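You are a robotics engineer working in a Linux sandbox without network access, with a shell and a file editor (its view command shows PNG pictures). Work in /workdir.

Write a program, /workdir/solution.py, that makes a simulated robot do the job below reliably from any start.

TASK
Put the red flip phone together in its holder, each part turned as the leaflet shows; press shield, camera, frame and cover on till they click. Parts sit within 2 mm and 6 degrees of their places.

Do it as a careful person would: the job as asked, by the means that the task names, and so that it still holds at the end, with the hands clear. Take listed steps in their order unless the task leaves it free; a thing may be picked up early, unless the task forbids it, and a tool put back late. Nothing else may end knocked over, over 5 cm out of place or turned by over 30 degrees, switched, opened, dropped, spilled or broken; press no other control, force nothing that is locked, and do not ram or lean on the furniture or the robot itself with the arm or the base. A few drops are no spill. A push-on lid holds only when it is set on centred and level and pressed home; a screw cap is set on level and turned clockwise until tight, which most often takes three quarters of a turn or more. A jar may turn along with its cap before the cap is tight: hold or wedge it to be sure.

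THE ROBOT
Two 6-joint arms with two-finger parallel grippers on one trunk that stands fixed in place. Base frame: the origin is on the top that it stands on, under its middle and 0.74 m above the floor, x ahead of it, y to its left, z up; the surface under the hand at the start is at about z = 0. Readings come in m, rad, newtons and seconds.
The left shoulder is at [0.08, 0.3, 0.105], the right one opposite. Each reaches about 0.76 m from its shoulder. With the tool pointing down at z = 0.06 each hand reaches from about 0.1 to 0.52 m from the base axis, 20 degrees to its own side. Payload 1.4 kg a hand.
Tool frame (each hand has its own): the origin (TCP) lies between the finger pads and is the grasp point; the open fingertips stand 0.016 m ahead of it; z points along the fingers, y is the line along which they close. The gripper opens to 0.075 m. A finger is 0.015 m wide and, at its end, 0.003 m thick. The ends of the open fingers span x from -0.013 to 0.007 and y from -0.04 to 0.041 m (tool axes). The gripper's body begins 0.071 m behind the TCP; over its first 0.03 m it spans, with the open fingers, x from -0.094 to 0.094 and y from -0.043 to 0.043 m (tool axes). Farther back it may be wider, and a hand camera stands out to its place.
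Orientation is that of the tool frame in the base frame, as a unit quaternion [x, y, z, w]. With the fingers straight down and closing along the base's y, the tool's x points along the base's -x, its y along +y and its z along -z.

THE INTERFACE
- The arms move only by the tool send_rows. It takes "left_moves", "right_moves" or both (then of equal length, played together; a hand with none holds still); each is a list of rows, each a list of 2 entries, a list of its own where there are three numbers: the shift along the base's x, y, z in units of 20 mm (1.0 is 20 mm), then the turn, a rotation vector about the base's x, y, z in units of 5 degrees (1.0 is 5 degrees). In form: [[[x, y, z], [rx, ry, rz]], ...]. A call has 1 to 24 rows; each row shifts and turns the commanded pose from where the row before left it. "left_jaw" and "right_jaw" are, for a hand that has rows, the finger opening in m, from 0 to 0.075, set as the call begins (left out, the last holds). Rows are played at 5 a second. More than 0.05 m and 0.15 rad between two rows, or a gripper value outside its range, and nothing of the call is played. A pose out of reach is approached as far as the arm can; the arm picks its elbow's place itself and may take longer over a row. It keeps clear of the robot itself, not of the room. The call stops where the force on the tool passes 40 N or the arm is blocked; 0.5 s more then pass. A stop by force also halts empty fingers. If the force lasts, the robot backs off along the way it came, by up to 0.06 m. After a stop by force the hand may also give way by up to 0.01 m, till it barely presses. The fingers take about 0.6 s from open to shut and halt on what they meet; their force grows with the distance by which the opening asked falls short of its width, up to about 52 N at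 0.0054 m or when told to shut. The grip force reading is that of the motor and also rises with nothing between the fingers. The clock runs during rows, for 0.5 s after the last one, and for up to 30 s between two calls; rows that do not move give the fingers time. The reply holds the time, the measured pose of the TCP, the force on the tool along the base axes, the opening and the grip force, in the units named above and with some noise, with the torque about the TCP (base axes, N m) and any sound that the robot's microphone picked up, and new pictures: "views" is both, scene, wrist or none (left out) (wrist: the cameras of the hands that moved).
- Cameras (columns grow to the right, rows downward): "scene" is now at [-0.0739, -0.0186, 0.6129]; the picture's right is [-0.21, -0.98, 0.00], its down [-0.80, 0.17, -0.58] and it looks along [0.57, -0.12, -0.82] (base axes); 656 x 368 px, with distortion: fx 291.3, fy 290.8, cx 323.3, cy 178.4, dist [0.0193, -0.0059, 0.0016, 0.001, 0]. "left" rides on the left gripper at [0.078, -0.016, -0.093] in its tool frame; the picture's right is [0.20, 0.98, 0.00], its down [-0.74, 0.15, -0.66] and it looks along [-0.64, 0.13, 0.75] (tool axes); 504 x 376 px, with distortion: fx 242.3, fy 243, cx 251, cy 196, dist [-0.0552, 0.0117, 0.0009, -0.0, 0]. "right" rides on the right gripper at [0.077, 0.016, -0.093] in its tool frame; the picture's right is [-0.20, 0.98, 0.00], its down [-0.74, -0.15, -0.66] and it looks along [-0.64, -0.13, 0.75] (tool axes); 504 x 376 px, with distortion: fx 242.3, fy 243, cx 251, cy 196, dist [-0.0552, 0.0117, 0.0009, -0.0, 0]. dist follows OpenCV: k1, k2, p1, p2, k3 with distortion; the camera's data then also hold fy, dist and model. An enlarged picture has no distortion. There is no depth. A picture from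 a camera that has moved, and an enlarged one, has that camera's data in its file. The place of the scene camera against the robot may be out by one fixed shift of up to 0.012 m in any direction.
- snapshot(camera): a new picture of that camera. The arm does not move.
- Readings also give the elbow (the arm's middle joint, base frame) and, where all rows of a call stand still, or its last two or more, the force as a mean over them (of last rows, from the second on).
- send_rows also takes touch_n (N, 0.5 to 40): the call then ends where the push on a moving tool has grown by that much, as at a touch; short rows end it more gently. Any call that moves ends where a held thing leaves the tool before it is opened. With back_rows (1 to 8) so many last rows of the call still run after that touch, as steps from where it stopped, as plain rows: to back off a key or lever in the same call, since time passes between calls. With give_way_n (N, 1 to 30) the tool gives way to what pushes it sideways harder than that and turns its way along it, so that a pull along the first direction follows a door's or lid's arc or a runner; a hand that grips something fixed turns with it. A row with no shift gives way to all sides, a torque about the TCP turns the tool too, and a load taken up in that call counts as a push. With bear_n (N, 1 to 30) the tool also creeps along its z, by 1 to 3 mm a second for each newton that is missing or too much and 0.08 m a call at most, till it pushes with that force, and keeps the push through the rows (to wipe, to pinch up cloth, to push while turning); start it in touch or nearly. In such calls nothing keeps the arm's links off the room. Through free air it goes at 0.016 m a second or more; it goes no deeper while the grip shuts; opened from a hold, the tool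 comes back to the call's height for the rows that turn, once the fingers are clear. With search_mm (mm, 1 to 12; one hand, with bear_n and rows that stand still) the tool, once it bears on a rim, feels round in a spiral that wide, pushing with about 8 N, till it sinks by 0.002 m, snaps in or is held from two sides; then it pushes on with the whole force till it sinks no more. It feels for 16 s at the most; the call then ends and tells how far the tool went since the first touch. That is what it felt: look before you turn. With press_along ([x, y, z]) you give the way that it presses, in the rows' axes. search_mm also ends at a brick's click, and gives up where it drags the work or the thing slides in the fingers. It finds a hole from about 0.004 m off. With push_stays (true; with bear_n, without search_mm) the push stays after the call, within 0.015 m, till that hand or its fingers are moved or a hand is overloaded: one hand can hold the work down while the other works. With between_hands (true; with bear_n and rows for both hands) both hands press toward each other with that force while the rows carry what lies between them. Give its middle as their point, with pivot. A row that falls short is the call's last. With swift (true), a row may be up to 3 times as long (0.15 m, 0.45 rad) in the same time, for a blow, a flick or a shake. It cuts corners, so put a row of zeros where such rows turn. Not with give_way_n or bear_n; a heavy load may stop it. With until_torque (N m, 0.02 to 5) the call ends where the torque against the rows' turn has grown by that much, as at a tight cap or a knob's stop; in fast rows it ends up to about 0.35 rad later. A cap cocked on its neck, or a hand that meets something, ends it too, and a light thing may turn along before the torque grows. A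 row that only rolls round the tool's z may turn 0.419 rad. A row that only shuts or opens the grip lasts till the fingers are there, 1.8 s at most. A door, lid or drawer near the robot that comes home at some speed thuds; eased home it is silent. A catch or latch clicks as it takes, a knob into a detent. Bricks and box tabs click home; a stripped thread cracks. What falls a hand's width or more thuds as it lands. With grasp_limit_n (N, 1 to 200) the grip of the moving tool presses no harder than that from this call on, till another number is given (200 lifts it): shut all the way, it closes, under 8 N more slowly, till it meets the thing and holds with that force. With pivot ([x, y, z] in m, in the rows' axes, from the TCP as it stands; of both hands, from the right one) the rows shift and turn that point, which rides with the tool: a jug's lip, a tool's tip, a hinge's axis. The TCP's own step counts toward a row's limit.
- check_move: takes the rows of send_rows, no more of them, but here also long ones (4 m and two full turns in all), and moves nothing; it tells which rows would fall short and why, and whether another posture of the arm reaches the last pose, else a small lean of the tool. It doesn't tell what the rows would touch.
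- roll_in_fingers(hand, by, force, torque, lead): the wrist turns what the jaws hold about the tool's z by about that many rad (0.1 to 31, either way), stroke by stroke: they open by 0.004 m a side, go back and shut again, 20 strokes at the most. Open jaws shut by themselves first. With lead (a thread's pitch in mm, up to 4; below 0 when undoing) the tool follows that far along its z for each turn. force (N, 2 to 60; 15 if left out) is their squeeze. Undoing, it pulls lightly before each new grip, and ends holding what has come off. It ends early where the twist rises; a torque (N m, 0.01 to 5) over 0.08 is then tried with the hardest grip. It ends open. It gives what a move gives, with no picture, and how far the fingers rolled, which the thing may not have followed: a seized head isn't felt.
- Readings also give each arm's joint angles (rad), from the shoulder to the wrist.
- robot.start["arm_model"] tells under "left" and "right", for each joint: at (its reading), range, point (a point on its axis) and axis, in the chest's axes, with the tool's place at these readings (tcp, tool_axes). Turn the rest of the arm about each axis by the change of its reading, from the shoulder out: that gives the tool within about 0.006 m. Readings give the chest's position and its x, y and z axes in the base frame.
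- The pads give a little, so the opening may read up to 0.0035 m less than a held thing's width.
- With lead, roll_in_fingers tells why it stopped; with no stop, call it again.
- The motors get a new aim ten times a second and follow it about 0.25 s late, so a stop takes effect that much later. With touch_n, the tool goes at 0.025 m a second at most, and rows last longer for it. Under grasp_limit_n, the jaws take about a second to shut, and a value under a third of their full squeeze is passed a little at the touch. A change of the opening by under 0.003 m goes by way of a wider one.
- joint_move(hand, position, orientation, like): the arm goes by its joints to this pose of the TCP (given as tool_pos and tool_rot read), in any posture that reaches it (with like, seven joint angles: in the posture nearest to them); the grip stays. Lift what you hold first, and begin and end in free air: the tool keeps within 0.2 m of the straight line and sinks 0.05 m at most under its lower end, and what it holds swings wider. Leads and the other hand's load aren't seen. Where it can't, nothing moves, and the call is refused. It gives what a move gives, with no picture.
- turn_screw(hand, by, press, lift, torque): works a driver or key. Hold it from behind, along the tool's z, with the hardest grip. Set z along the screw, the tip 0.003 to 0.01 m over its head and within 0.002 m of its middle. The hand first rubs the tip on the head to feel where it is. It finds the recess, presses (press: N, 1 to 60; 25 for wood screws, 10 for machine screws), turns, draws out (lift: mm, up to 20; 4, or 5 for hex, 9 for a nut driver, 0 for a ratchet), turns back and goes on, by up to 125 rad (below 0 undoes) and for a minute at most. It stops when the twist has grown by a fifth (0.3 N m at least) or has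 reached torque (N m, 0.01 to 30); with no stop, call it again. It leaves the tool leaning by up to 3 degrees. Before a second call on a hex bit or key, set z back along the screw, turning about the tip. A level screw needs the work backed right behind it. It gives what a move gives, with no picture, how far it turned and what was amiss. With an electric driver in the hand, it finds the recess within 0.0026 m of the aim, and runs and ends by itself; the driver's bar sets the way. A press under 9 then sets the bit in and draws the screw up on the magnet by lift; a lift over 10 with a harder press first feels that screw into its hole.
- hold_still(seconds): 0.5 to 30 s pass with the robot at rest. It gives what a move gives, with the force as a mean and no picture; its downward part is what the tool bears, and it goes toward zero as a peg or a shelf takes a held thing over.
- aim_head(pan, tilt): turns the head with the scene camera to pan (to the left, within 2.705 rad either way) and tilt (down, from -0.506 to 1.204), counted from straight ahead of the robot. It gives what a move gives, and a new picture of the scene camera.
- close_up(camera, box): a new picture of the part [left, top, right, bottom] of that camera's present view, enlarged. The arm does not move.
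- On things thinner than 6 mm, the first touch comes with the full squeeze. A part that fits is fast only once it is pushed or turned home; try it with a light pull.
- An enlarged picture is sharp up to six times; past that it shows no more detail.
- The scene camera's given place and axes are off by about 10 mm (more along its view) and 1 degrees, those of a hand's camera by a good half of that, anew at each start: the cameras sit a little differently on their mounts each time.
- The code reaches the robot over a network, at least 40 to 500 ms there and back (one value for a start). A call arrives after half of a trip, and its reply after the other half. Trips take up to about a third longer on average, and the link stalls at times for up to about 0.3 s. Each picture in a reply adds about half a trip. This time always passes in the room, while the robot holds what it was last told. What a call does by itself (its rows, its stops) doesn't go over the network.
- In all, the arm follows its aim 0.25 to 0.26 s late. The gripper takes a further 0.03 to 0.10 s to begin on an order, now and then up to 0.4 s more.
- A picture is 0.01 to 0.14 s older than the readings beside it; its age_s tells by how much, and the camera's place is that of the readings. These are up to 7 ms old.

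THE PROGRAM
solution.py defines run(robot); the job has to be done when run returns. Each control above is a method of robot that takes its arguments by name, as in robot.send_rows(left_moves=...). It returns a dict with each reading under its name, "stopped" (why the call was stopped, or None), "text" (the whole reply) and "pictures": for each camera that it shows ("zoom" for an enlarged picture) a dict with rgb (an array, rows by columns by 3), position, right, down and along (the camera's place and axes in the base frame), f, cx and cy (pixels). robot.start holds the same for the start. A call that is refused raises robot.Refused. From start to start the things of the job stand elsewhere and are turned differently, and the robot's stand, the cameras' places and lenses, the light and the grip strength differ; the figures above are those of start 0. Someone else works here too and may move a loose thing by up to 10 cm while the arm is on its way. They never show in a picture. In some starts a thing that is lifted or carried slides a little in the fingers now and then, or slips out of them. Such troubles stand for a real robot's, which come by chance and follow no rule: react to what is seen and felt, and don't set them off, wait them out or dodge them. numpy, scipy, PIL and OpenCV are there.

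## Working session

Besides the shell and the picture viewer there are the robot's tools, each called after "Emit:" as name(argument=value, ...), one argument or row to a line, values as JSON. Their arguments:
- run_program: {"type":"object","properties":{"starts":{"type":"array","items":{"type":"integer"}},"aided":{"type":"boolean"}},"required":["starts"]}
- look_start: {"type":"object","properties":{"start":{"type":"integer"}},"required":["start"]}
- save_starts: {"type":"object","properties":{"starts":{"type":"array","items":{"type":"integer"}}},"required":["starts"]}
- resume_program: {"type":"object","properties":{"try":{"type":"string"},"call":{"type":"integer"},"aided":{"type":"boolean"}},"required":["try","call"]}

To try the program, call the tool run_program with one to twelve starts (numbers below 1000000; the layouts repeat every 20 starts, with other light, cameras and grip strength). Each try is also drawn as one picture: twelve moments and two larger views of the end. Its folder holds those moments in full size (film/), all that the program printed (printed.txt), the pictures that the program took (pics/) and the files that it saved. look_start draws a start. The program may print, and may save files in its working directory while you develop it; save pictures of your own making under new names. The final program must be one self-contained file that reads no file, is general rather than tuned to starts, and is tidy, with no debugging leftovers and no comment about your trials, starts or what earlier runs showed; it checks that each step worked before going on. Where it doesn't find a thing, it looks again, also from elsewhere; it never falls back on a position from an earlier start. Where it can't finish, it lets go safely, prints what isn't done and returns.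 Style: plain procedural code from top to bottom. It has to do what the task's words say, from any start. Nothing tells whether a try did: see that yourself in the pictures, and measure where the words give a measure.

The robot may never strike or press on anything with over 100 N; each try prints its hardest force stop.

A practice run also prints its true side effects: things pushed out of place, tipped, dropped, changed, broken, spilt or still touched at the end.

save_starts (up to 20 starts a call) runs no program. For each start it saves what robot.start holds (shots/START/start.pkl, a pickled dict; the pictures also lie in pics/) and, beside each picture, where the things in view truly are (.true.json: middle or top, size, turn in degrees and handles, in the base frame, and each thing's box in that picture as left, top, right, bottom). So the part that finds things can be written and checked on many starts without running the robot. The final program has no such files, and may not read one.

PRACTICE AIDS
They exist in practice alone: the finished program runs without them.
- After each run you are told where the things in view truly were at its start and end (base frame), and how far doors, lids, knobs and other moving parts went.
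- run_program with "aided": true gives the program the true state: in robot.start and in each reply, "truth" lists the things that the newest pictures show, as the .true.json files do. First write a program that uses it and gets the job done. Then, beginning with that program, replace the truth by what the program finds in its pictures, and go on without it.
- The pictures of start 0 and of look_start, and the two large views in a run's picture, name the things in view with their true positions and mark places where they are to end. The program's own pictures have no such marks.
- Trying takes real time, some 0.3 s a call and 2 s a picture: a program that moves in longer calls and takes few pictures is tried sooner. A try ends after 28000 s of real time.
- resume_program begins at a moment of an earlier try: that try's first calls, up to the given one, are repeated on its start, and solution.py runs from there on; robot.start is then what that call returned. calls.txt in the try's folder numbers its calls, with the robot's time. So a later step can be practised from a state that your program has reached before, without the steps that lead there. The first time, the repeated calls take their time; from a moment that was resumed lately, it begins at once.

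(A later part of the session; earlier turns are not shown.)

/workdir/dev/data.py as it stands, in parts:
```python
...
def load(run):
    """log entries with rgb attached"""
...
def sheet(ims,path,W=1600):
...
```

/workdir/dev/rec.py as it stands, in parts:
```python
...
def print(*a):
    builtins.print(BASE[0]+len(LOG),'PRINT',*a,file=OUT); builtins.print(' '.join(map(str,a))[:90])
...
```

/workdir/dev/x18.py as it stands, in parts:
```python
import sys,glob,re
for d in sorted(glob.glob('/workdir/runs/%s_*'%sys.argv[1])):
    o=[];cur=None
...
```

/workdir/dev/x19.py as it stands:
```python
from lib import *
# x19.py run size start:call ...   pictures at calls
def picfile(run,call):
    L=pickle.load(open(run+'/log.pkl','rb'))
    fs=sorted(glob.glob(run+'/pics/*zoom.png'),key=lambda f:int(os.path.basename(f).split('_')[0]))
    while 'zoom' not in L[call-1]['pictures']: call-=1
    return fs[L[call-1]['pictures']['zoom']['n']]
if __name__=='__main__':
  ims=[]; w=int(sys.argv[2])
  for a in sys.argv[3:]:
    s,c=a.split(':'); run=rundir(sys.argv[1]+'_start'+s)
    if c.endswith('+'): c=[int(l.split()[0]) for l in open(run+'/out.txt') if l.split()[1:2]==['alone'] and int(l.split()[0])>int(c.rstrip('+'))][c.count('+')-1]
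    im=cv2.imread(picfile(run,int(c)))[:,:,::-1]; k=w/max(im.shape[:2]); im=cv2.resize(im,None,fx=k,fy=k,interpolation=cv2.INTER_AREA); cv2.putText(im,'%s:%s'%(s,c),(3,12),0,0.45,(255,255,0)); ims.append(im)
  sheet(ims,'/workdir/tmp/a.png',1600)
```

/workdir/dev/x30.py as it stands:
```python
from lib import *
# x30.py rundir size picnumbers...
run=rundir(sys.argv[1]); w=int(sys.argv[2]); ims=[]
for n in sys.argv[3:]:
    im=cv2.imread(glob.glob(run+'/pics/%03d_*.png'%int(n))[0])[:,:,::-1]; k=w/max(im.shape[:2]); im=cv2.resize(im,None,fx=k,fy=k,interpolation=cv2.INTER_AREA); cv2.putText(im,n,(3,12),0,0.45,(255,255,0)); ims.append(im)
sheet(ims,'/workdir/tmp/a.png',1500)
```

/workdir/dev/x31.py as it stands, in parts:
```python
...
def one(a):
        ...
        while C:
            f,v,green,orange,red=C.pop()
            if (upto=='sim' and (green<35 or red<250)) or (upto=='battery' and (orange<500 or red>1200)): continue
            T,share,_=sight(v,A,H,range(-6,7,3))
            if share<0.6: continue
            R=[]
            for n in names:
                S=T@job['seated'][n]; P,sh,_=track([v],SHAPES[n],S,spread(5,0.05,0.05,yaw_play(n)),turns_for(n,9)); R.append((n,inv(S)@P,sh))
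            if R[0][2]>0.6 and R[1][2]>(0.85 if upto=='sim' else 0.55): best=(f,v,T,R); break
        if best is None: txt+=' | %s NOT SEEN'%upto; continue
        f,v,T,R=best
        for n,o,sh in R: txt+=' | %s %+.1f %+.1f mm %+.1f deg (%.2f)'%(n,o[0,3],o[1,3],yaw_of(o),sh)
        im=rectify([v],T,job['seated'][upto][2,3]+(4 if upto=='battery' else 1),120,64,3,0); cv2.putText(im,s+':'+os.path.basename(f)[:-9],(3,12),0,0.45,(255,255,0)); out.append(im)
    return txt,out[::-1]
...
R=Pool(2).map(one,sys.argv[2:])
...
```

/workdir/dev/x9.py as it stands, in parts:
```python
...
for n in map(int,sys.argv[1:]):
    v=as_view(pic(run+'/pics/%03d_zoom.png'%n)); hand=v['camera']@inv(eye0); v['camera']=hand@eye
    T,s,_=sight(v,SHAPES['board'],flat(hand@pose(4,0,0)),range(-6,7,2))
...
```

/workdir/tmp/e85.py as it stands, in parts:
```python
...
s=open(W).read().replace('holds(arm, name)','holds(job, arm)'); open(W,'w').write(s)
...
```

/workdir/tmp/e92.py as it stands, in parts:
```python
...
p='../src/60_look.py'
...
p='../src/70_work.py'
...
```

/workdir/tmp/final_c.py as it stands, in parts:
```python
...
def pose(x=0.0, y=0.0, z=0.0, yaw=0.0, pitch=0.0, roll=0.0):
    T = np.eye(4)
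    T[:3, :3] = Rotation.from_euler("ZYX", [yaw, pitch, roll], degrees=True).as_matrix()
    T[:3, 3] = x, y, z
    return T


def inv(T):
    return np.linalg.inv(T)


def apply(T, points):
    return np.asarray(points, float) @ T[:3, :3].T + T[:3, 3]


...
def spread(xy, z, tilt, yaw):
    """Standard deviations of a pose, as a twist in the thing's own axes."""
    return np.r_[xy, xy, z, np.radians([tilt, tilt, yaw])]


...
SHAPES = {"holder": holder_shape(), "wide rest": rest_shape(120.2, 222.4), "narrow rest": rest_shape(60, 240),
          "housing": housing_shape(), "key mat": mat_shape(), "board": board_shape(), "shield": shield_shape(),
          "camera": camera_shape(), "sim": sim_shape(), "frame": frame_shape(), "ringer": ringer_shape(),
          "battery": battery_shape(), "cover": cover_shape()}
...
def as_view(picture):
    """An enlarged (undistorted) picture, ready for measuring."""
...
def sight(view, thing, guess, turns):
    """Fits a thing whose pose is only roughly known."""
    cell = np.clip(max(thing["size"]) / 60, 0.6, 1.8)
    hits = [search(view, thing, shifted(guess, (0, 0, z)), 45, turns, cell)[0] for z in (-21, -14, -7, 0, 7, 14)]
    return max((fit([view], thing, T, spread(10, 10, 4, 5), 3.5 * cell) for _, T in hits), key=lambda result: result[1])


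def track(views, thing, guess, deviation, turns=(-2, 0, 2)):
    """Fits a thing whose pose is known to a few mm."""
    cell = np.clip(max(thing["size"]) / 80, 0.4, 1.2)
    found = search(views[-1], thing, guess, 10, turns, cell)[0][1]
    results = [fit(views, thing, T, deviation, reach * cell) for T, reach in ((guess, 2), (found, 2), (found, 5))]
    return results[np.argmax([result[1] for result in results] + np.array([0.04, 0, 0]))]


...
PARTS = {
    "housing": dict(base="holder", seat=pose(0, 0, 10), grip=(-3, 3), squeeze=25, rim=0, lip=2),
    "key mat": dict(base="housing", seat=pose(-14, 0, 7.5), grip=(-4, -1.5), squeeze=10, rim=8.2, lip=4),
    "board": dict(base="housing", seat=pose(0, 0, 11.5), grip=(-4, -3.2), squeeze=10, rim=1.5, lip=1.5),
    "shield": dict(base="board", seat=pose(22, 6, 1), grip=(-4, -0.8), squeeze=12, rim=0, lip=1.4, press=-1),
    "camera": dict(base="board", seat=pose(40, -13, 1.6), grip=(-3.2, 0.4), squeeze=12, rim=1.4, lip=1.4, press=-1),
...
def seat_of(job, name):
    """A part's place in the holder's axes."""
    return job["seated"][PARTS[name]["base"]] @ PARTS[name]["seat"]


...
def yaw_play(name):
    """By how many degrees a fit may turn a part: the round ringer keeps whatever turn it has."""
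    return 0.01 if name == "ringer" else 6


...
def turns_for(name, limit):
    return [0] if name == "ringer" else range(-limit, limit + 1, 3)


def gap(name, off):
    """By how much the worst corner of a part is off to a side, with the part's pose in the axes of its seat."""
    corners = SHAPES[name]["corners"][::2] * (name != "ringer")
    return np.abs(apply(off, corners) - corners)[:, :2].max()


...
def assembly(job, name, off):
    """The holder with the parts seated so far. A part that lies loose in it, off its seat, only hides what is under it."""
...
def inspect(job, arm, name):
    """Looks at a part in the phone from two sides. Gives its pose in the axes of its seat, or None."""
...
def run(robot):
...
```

View /workdir/tmp/a.png

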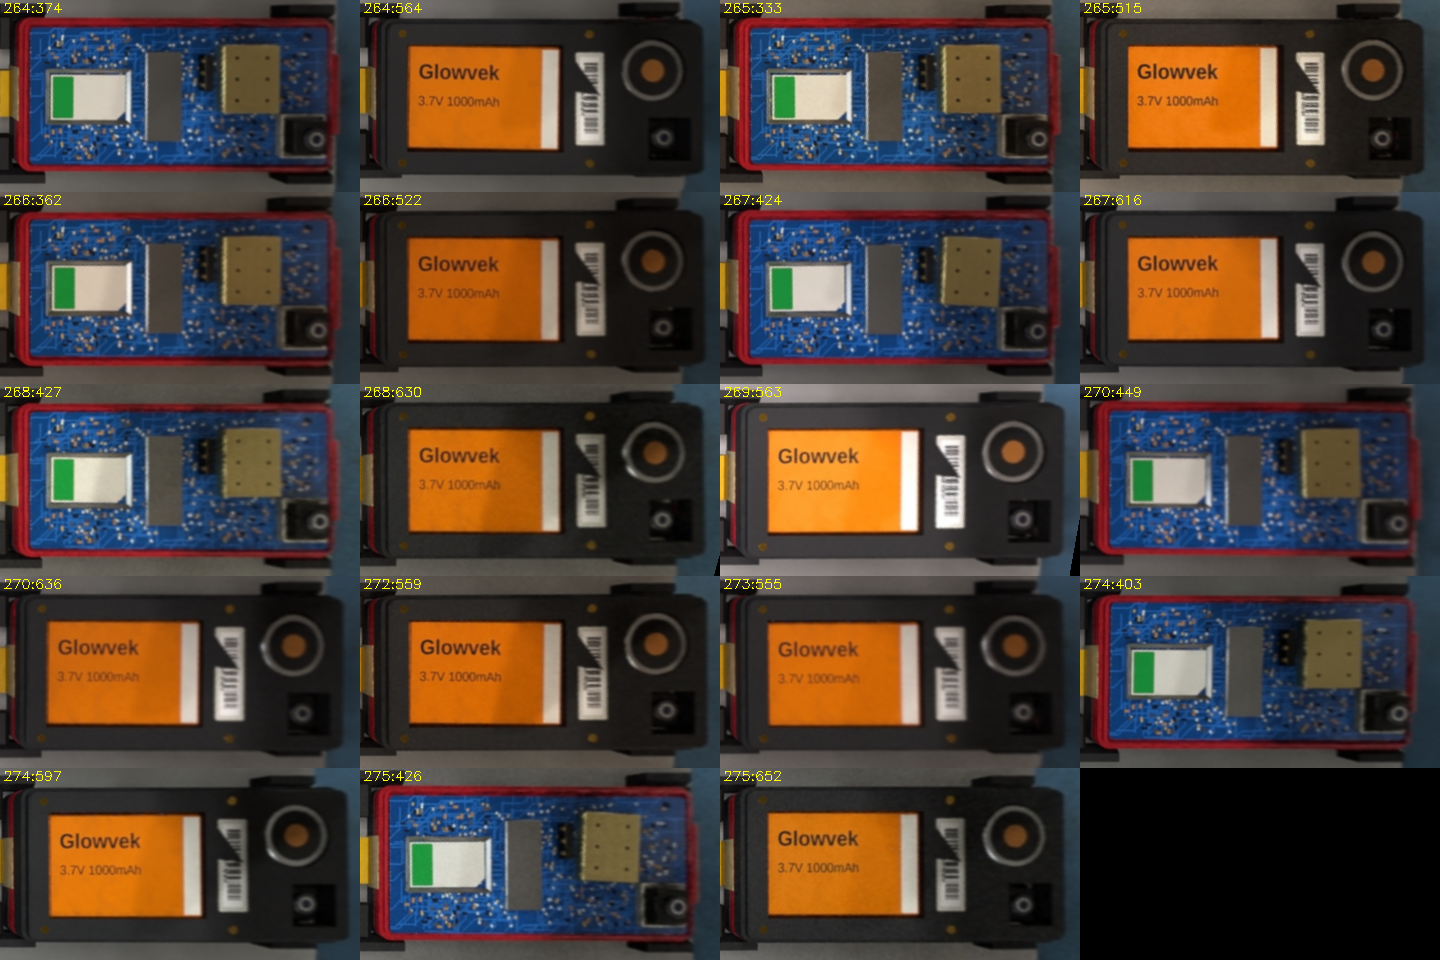

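```bash
cd /workdir/dev && sed -i "s/(0.85 if upto=='sim'/(0.74 if upto=='sim'/" x31.py && OMP_NUM_THREADS=1 python3 x31.py 051 269:370:-20 272:370:30 273:370:30; cd .. && python3 - <<'E'
import glob,re,numpy as np
names=['housing','key mat','board','shield','camera','sim','frame','ringer','battery','cover']
acc={n:[] for n in names}; oth={n:[] for n in names}
for f in sorted(glob.glob('runs/04[279]_*/out.txt')+glob.glob('runs/037_*/out.txt')):
    i=0; R=[]
    for l in open(f):
        w=l.split()
        if len(w)>2 and w[1]=='result': R.append(float(w[2]))
        if '== done' in l:
            if R: acc[names[i]].append(R[-1]); oth[names[i]]+=R[:-1]
            i+=1; R=[]
for n in names: print(n,len(acc[n]),'accepted',sorted(acc[n])[:5],np.median(acc[n]),'| earlier',len(oth[n]),sorted(oth[n])[:8])
E
```

```text
269 | ringer -0.4 +0.1 mm -0.0 deg (0.86) | battery +0.3 +0.0 mm +0.1 deg (0.72) | sim NOT SEEN
272 | ringer -0.0 -0.0 mm -0.0 deg (0.84) | battery +0.8 +0.2 mm -1.0 deg (0.66) | sim NOT SEEN
273 | ringer -0.0 -0.5 mm -0.0 deg (0.86) | battery +0.3 -0.4 mm +0.1 deg (0.70) | shield -0.5 +0.2 mm -0.9 deg (0.91) | sim -0.9 -0.1 mm +0.1 deg (0.80)
housing 48 accepted [0.78, 0.78, 0.78, 0.79, 0.79] 0.83 | earlier 0 []
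key mat 48 accepted [0.65, 0.93, 0.99, 0.99, 0.99] 1.0 | earlier 19 [0.34, 0.55, 0.64, 1.0, 1.0, 1.0, 1.0, 1.0]
board 47 accepted [0.71, 0.72, 0.72, 0.74, 0.74] 0.8 | earlier 10 [0.35, 0.67, 0.67, 0.71, 0.73, 0.74, 0.75, 0.79]
shield 47 accepted [0.52, 0.96, 0.97, 0.97, 0.97] 0.98 | earlier 36 [0.51, 0.54, 0.54, 0.6, 0.64, 0.69, 0.88, 0.89]
camera 45 accepted [0.49, 0.65, 0.86, 0.88, 0.89] 0.94 | earlier 53 [0.45, 0.49, 0.54, 0.6, 0.67, 0.78, 0.79, 0.79]
sim 44 accepted [0.59, 0.91, 0.91, 0.91, 0.92] 0.975 | earlier 48 [0.53, 0.55, 0.65, 0.74, 0.76, 0.78, 0.9, 0.91]
frame 44 accepted [0.59, 0.59, 0.59, 0.6, 0.6] 0.67 | earlier 44 [0.45, 0.47, 0.56, 0.57, 0.64, 0.65, 0.66, 0.67]
ringer 42 accepted [0.53, 0.53, 0.54, 0.78, 0.81] 0.855 | earlier 20 [0.21, 0.28, 0.48, 0.54, 0.65, 0.79, 0.8, 0.81]
battery 41 accepted [0.65, 0.66, 0.66, 0.67, 0.67] 0.72 | earlier 0 []
cover 41 accepted [0.82, 0.87, 0.91, 0.91, 0.91] 0.94 | earlier 56 [0.25, 0.25, 0.62, 0.62, 0.71, 0.79, 0.81, 0.86]
```

View /workdir/tmp/a.png

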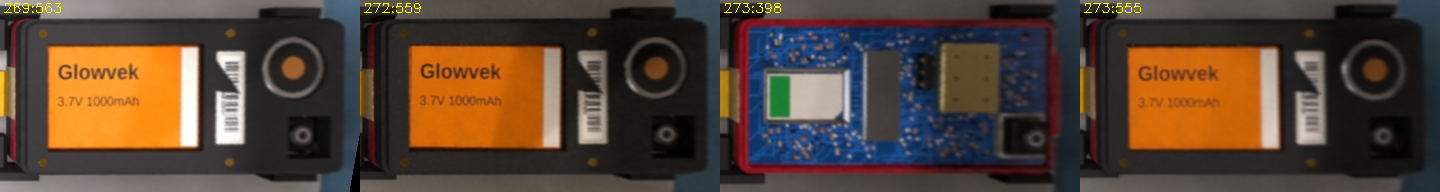

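```bash
cd /workdir && python3 - <<'E'
import glob,re,numpy as np
names=['housing','key mat','board','shield','camera','sim','frame','ringer','battery','cover']
lim={'key mat':0.8,'shield':0.8,'camera':0.8,'sim':0.8,'ringer':0.7}
for f in sorted(glob.glob('runs/04[279]_*/out.txt')+glob.glob('runs/037_*/out.txt')):
    i=0; R=[]
    for l in open(f):
        w=l.split()
        if len(w)>2 and w[1]=='result': R.append(l.strip())
        if '== done' in l:
            if R and float(R[-1].split()[2])<lim.get(names[i],0): print(f,names[i],l.strip()[:30]); print('   '+'\n   '.join(R[-3:]))
            i+=1; R=[]
E
ls runs/051_start269/pics | grep png | sort -n | tr '\n' ' ' | sed 's/_zoom.png//g' | grep -o ' 3[3-9][0-9].* 4[0-4][0-9] '; ls runs/051_start272/pics | grep png | sort -n | tr '\n' ' ' | sed 's/_zoom.png//g'| grep -o ' 3[3-9][0-9].* 4[0-4][0-9] '
```

```text
runs/037_start103/out.txt camera 319 == done camera wall 1079 c
   242 result 0.45 [-0.00 0.03 -0.84 | -3.53 1.78 0.55] 0.09
   297 result 0.49 [-0.04 0.07 -0.03 | -3.22 0.66 0.05] 0.08
   319 result 0.49 [-0.13 0.26 -0.22 | -0.06 4.21 0.52] 0.31
runs/037_start91/out.txt key mat 161 == done key mat wall 557 c
   108 result 0.34 [-2.78 -3.89 -1.67 | -0.13 1.02 -0.46] 4.16
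   161 result 0.65 [0.11 -0.19 0.28 | 0.15 -0.14 0.20] 0.31
runs/037_start93/out.txt ringer 695 == done ringer wall 2358 c
   695 result 0.54 [0.37 0.12 -0.63 | 0.35 -0.41 -0.00] 0.37
runs/042_start109/out.txt shield 222 == done shield wall 641 cp
   208 result 0.95 [0.04 0.39 1.23 | 0.26 0.10 -0.24] 0.43
   222 result 0.52 [-0.30 0.06 0.46 | -0.05 0.64 -0.22] 0.34
runs/042_start115/out.txt ringer 649 == done ringer wall 1722 c
   649 result 0.53 [0.68 -0.38 0.13 | -0.44 -0.92 -0.00] 0.68
runs/049_start253/out.txt camera 371 == done camera wall 967 cp
   354 result 0.84 [0.02 -0.23 1.26 | -0.64 1.21 1.75] 0.40
   371 result 0.65 [0.12 0.37 -0.60 | -0.01 0.16 0.30] 0.40
runs/049_start253/out.txt ringer 641 == done ringer wall 1645 c
   641 result 0.53 [-0.07 -0.37 -0.06 | 0.29 -0.22 -0.00] 0.37
runs/049_start255/out.txt sim 375 == done sim wall 991 cpu 7
   357 result 0.74 [-0.57 0.08 -2.21 | -0.01 3.12 -2.04] 0.86
   375 result 0.59 [0.47 0.01 0.06 | -0.23 0.93 -0.73] 0.57
 332 334 336 340 342 343 345 346 348 349 351 352 354 355 360 361 363 364 367_scene.png 368 369 370 371 372 373 375 376 379 381 385 387 388 390 391 393 394 398 399 401 402 406 408 421 422 424 425 429 431 433 437 438 440 441 444 447 
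 332 334 335 338 339 341 342 344 345 349 350 352 353 357 359 369 370 373 374 376_scene.png 377 378 379 380 381 382 385 386 389 391 394 397 400 401 403 404 406 407 409 410 413 414 418 419 421 422 425 427 429 448 449 
```

```bash
cd /workdir/dev && python3 x30.py 051_start269 360 363 364 && cp ../tmp/a.png ../tmp/a1.png && python3 x30.py 051_start272 360 373 374 && cp ../tmp/a.png ../tmp/a2.png && python3 x19.py 049 360 255:372 255:375 253:368 253:371 && cp ../tmp/a.png ../tmp/a3.png && python3 x19.py 042 360 109:219 109:222 115:646 115:649 && python3 - <<'E'
from data import *
sheet([cv2.imread('/workdir/tmp/%s.png'%n)[:,:,::-1] for n in ('a1','a2','a3','a')],'/workdir/tmp/a.png',1500)
E
```

```text
(no output)
```

View /workdir/tmp/a.png

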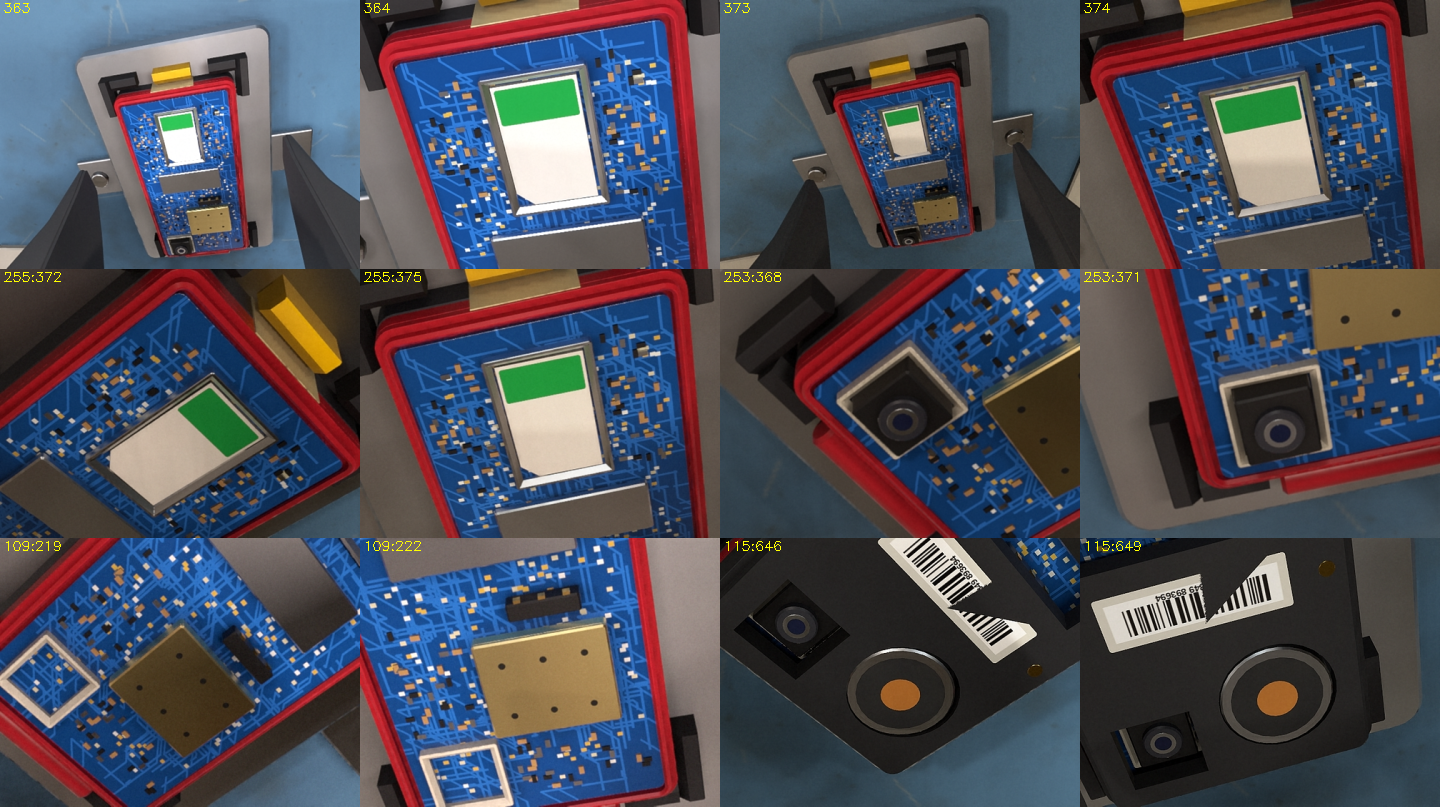

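```bash
cd /workdir/dev && cat > x32.py <<'E'
from lib import *
from x19 import picfile
import json
# would inspect() accept an EMPTY seat? uses the two whole-phone views of the previous part's last inspection
names=list(PARTS)
def one(run):
    i=0; last=None; out=[]; job={'seated':{'holder':np.eye(4)}}
    L=pickle.load(open(run+'/log.pkl','rb'))
    fs=sorted(glob.glob(run+'/pics/*zoom.png'),key=lambda f:int(os.path.basename(f).split('_')[0]))
    H=None
    for l in open(run+'/out.txt'):
        w=l.replace('[',' ').replace(']',' ').split()
        if w[1:3]==['holder','right']: H=pose(*map(float,w[4:7]))
        if len(w)>2 and w[1]=='result': last=int(w[0])
        if '== done' in l and i<9:
            job['seated'][names[i]]=seat_of(job,names[i]); i+=1; n=names[i]
            if n not in sys.argv[2:]: continue
            calls=[c for c in range(last-8,last+1) if 'zoom' in L[c-1]['pictures'] and 'zoom' not in L[c-2]['pictures']][-2:]
            views=[]
            for c in calls:
                f=fs[L[c-1]['pictures']['zoom']['n']]; p=json.load(open(f[:-4]+'.json')); p['rgb']=cv2.imread(f)[:,:,::-1].copy(); v=as_view(p)
                T,share,_=sight(v,assembly(job,n,np.eye(4)),H,range(-8,9,2))
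                views.append(dict(v,camera=inv(T@seat_of(job,n))@v['camera']))
            off,sh,_=track(views,SHAPES[n],np.eye(4),spread(5,5,8,yaw_play(n)),turns_for(n,12))
            out.append('%s %.2f gap %.1f hi %.1f'%(n,sh,gap(n,off),apply(off,SHAPES[n]['corners'][::2])[:,2].max()))
    return run[-3:]+' '+' | '.join(out)
from multiprocessing import Pool
cv2.setNumThreads(1)
for t in Pool(2).map(one,sorted(glob.glob('/workdir/runs/%s_*'%sys.argv[1]))[:10]): print(t)
E
time OMP_NUM_THREADS=1 python3 x32.py 049 "key mat" shield camera sim ringer battery
```

```text
252 key mat 0.30 gap 0.4 hi -0.6 | shield 0.45 gap 2.3 hi 0.0 | camera 0.46 gap 2.8 hi 1.9 | sim 0.52 gap 2.4 hi 2.1 | ringer 0.23 gap 10.8 hi 1.1 | battery 0.30 gap 8.9 hi 5.5
253 key mat 0.36 gap 3.3 hi -2.8 | shield 0.43 gap 2.0 hi -0.7 | camera 0.52 gap 1.8 hi 1.3 | sim 0.57 gap 1.9 hi 1.0 | ringer 0.19 gap 10.3 hi -0.5 | battery 0.26 gap 2.4 hi -1.2
254 key mat 0.28 gap 0.2 hi 0.1 | shield 0.40 gap 2.6 hi -0.2 | camera 0.45 gap 1.3 hi -0.2 | sim 0.55 gap 2.4 hi 1.8 | ringer 0.28 gap 11.6 hi 0.6 | battery 0.38 gap 9.1 hi -0.7
255 key mat 0.32 gap 0.9 hi -0.2 | shield 0.40 gap 2.7 hi 0.8 | camera 0.53 gap 1.9 hi -0.1 | sim 0.46 gap 1.8 hi 0.4 | ringer 0.19 gap 10.8 hi -1.6 | battery 0.21 gap 1.2 hi -0.6
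256 key mat 0.35 gap 3.1 hi -2.5 | shield 0.43 gap 2.5 hi 0.3 | camera 0.56 gap 1.9 hi 0.9 | sim 0.58 gap 2.2 hi 1.7 | ringer 0.26 gap 10.1 hi 1.8 | battery 0.37 gap 2.4 hi -1.7
257 key mat 0.36 gap 3.5 hi -0.7 | shield 0.40 gap 2.9 hi 0.9 | camera 0.47 gap 0.8 hi 1.3
258 key mat 0.39 gap 3.8 hi -0.7 | shield 0.42 gap 2.4 hi -0.2 | camera 0.48 gap 3.1 hi 0.7 | sim 0.47 gap 2.0 hi 1.2 | ringer 0.22 gap 8.3 hi 2.9 | battery 0.26 gap 2.2 hi 1.3
259 key mat 0.28 gap 0.4 hi -0.5 | shield 0.46 gap 2.1 hi -0.3 | camera 0.38 gap 0.6 hi -0.1 | sim 0.51 gap 2.1 hi 0.2 | ringer 0.20 gap 12.2 hi -2.3 | battery 0.23 gap 0.7 hi 5.6
260 key mat 0.35 gap 3.6 hi -1.4 | shield 0.31 gap 3.8 hi 1.8 | camera 0.45 gap 1.1 hi 0.4 | sim 0.51 gap 0.6 hi 1.2 | ringer 0.20 gap 11.1 hi -2.8 | battery 0.42 gap 9.3 hi 0.7
261 key mat 0.44 gap 3.8 hi -1.2 | shield 0.43 gap 2.1 hi -0.5 | camera 0.50 gap 3.8 hi -1.9 | sim 0.48 gap 9.9 hi 0.3 | ringer 0.28 gap 11.0 hi -0.6 | battery 0.35 gap 8.8 hi 1.7
real	1m25.224s
user	2m15.023s
sys	0m2.001s
```

```bash
cd /workdir && cmp solution.py runs/051_start275/solution.py && echo identical; sed -n 1,22p solution.py; echo ---; grep -n -i -E "\bopen\(|pickle|imwrite|imread|truth|np\.(save|load)|debug|TODO|trial|start [0-9]|run [0-9]|note\(|time\.sleep" solution.py; echo ---; grep -n "print(" solution.py; grep -n -E "^(import|from) " solution.py; cat runs/051_start271/printed.txt | tail -3
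```

```text
identical
import re

import cv2
import numpy as np
from scipy.spatial.transform import Rotation

# ---------------------------------------------------------------- geometry
# Poses are 4x4 matrices. Lengths are in mm; angles are in degrees, joints and twists in rad.


def pose(x=0.0, y=0.0, z=0.0, yaw=0.0, pitch=0.0, roll=0.0):
    T = np.eye(4)
    T[:3, :3] = Rotation.from_euler("ZYX", [yaw, pitch, roll], degrees=True).as_matrix()
    T[:3, 3] = x, y, z
    return T


def inv(T):
    return np.linalg.inv(T)


def apply(T, points):
---
---
1559:            print(f"{name}: {trouble}")
1589:            print(trouble)
1606:            print(trouble)
1616:        print(trouble)
1619:    print("Not fitted: " + ", ".join(undone) if undone else "The phone is put together.")
1:import re
3:import cv2
4:import numpy as np
5:from scipy.spatial.transform import Rotation
sim: the sim is not to be found within reach
the sim could not be fitted
Not fitted: sim, frame, ringer, battery, cover
```

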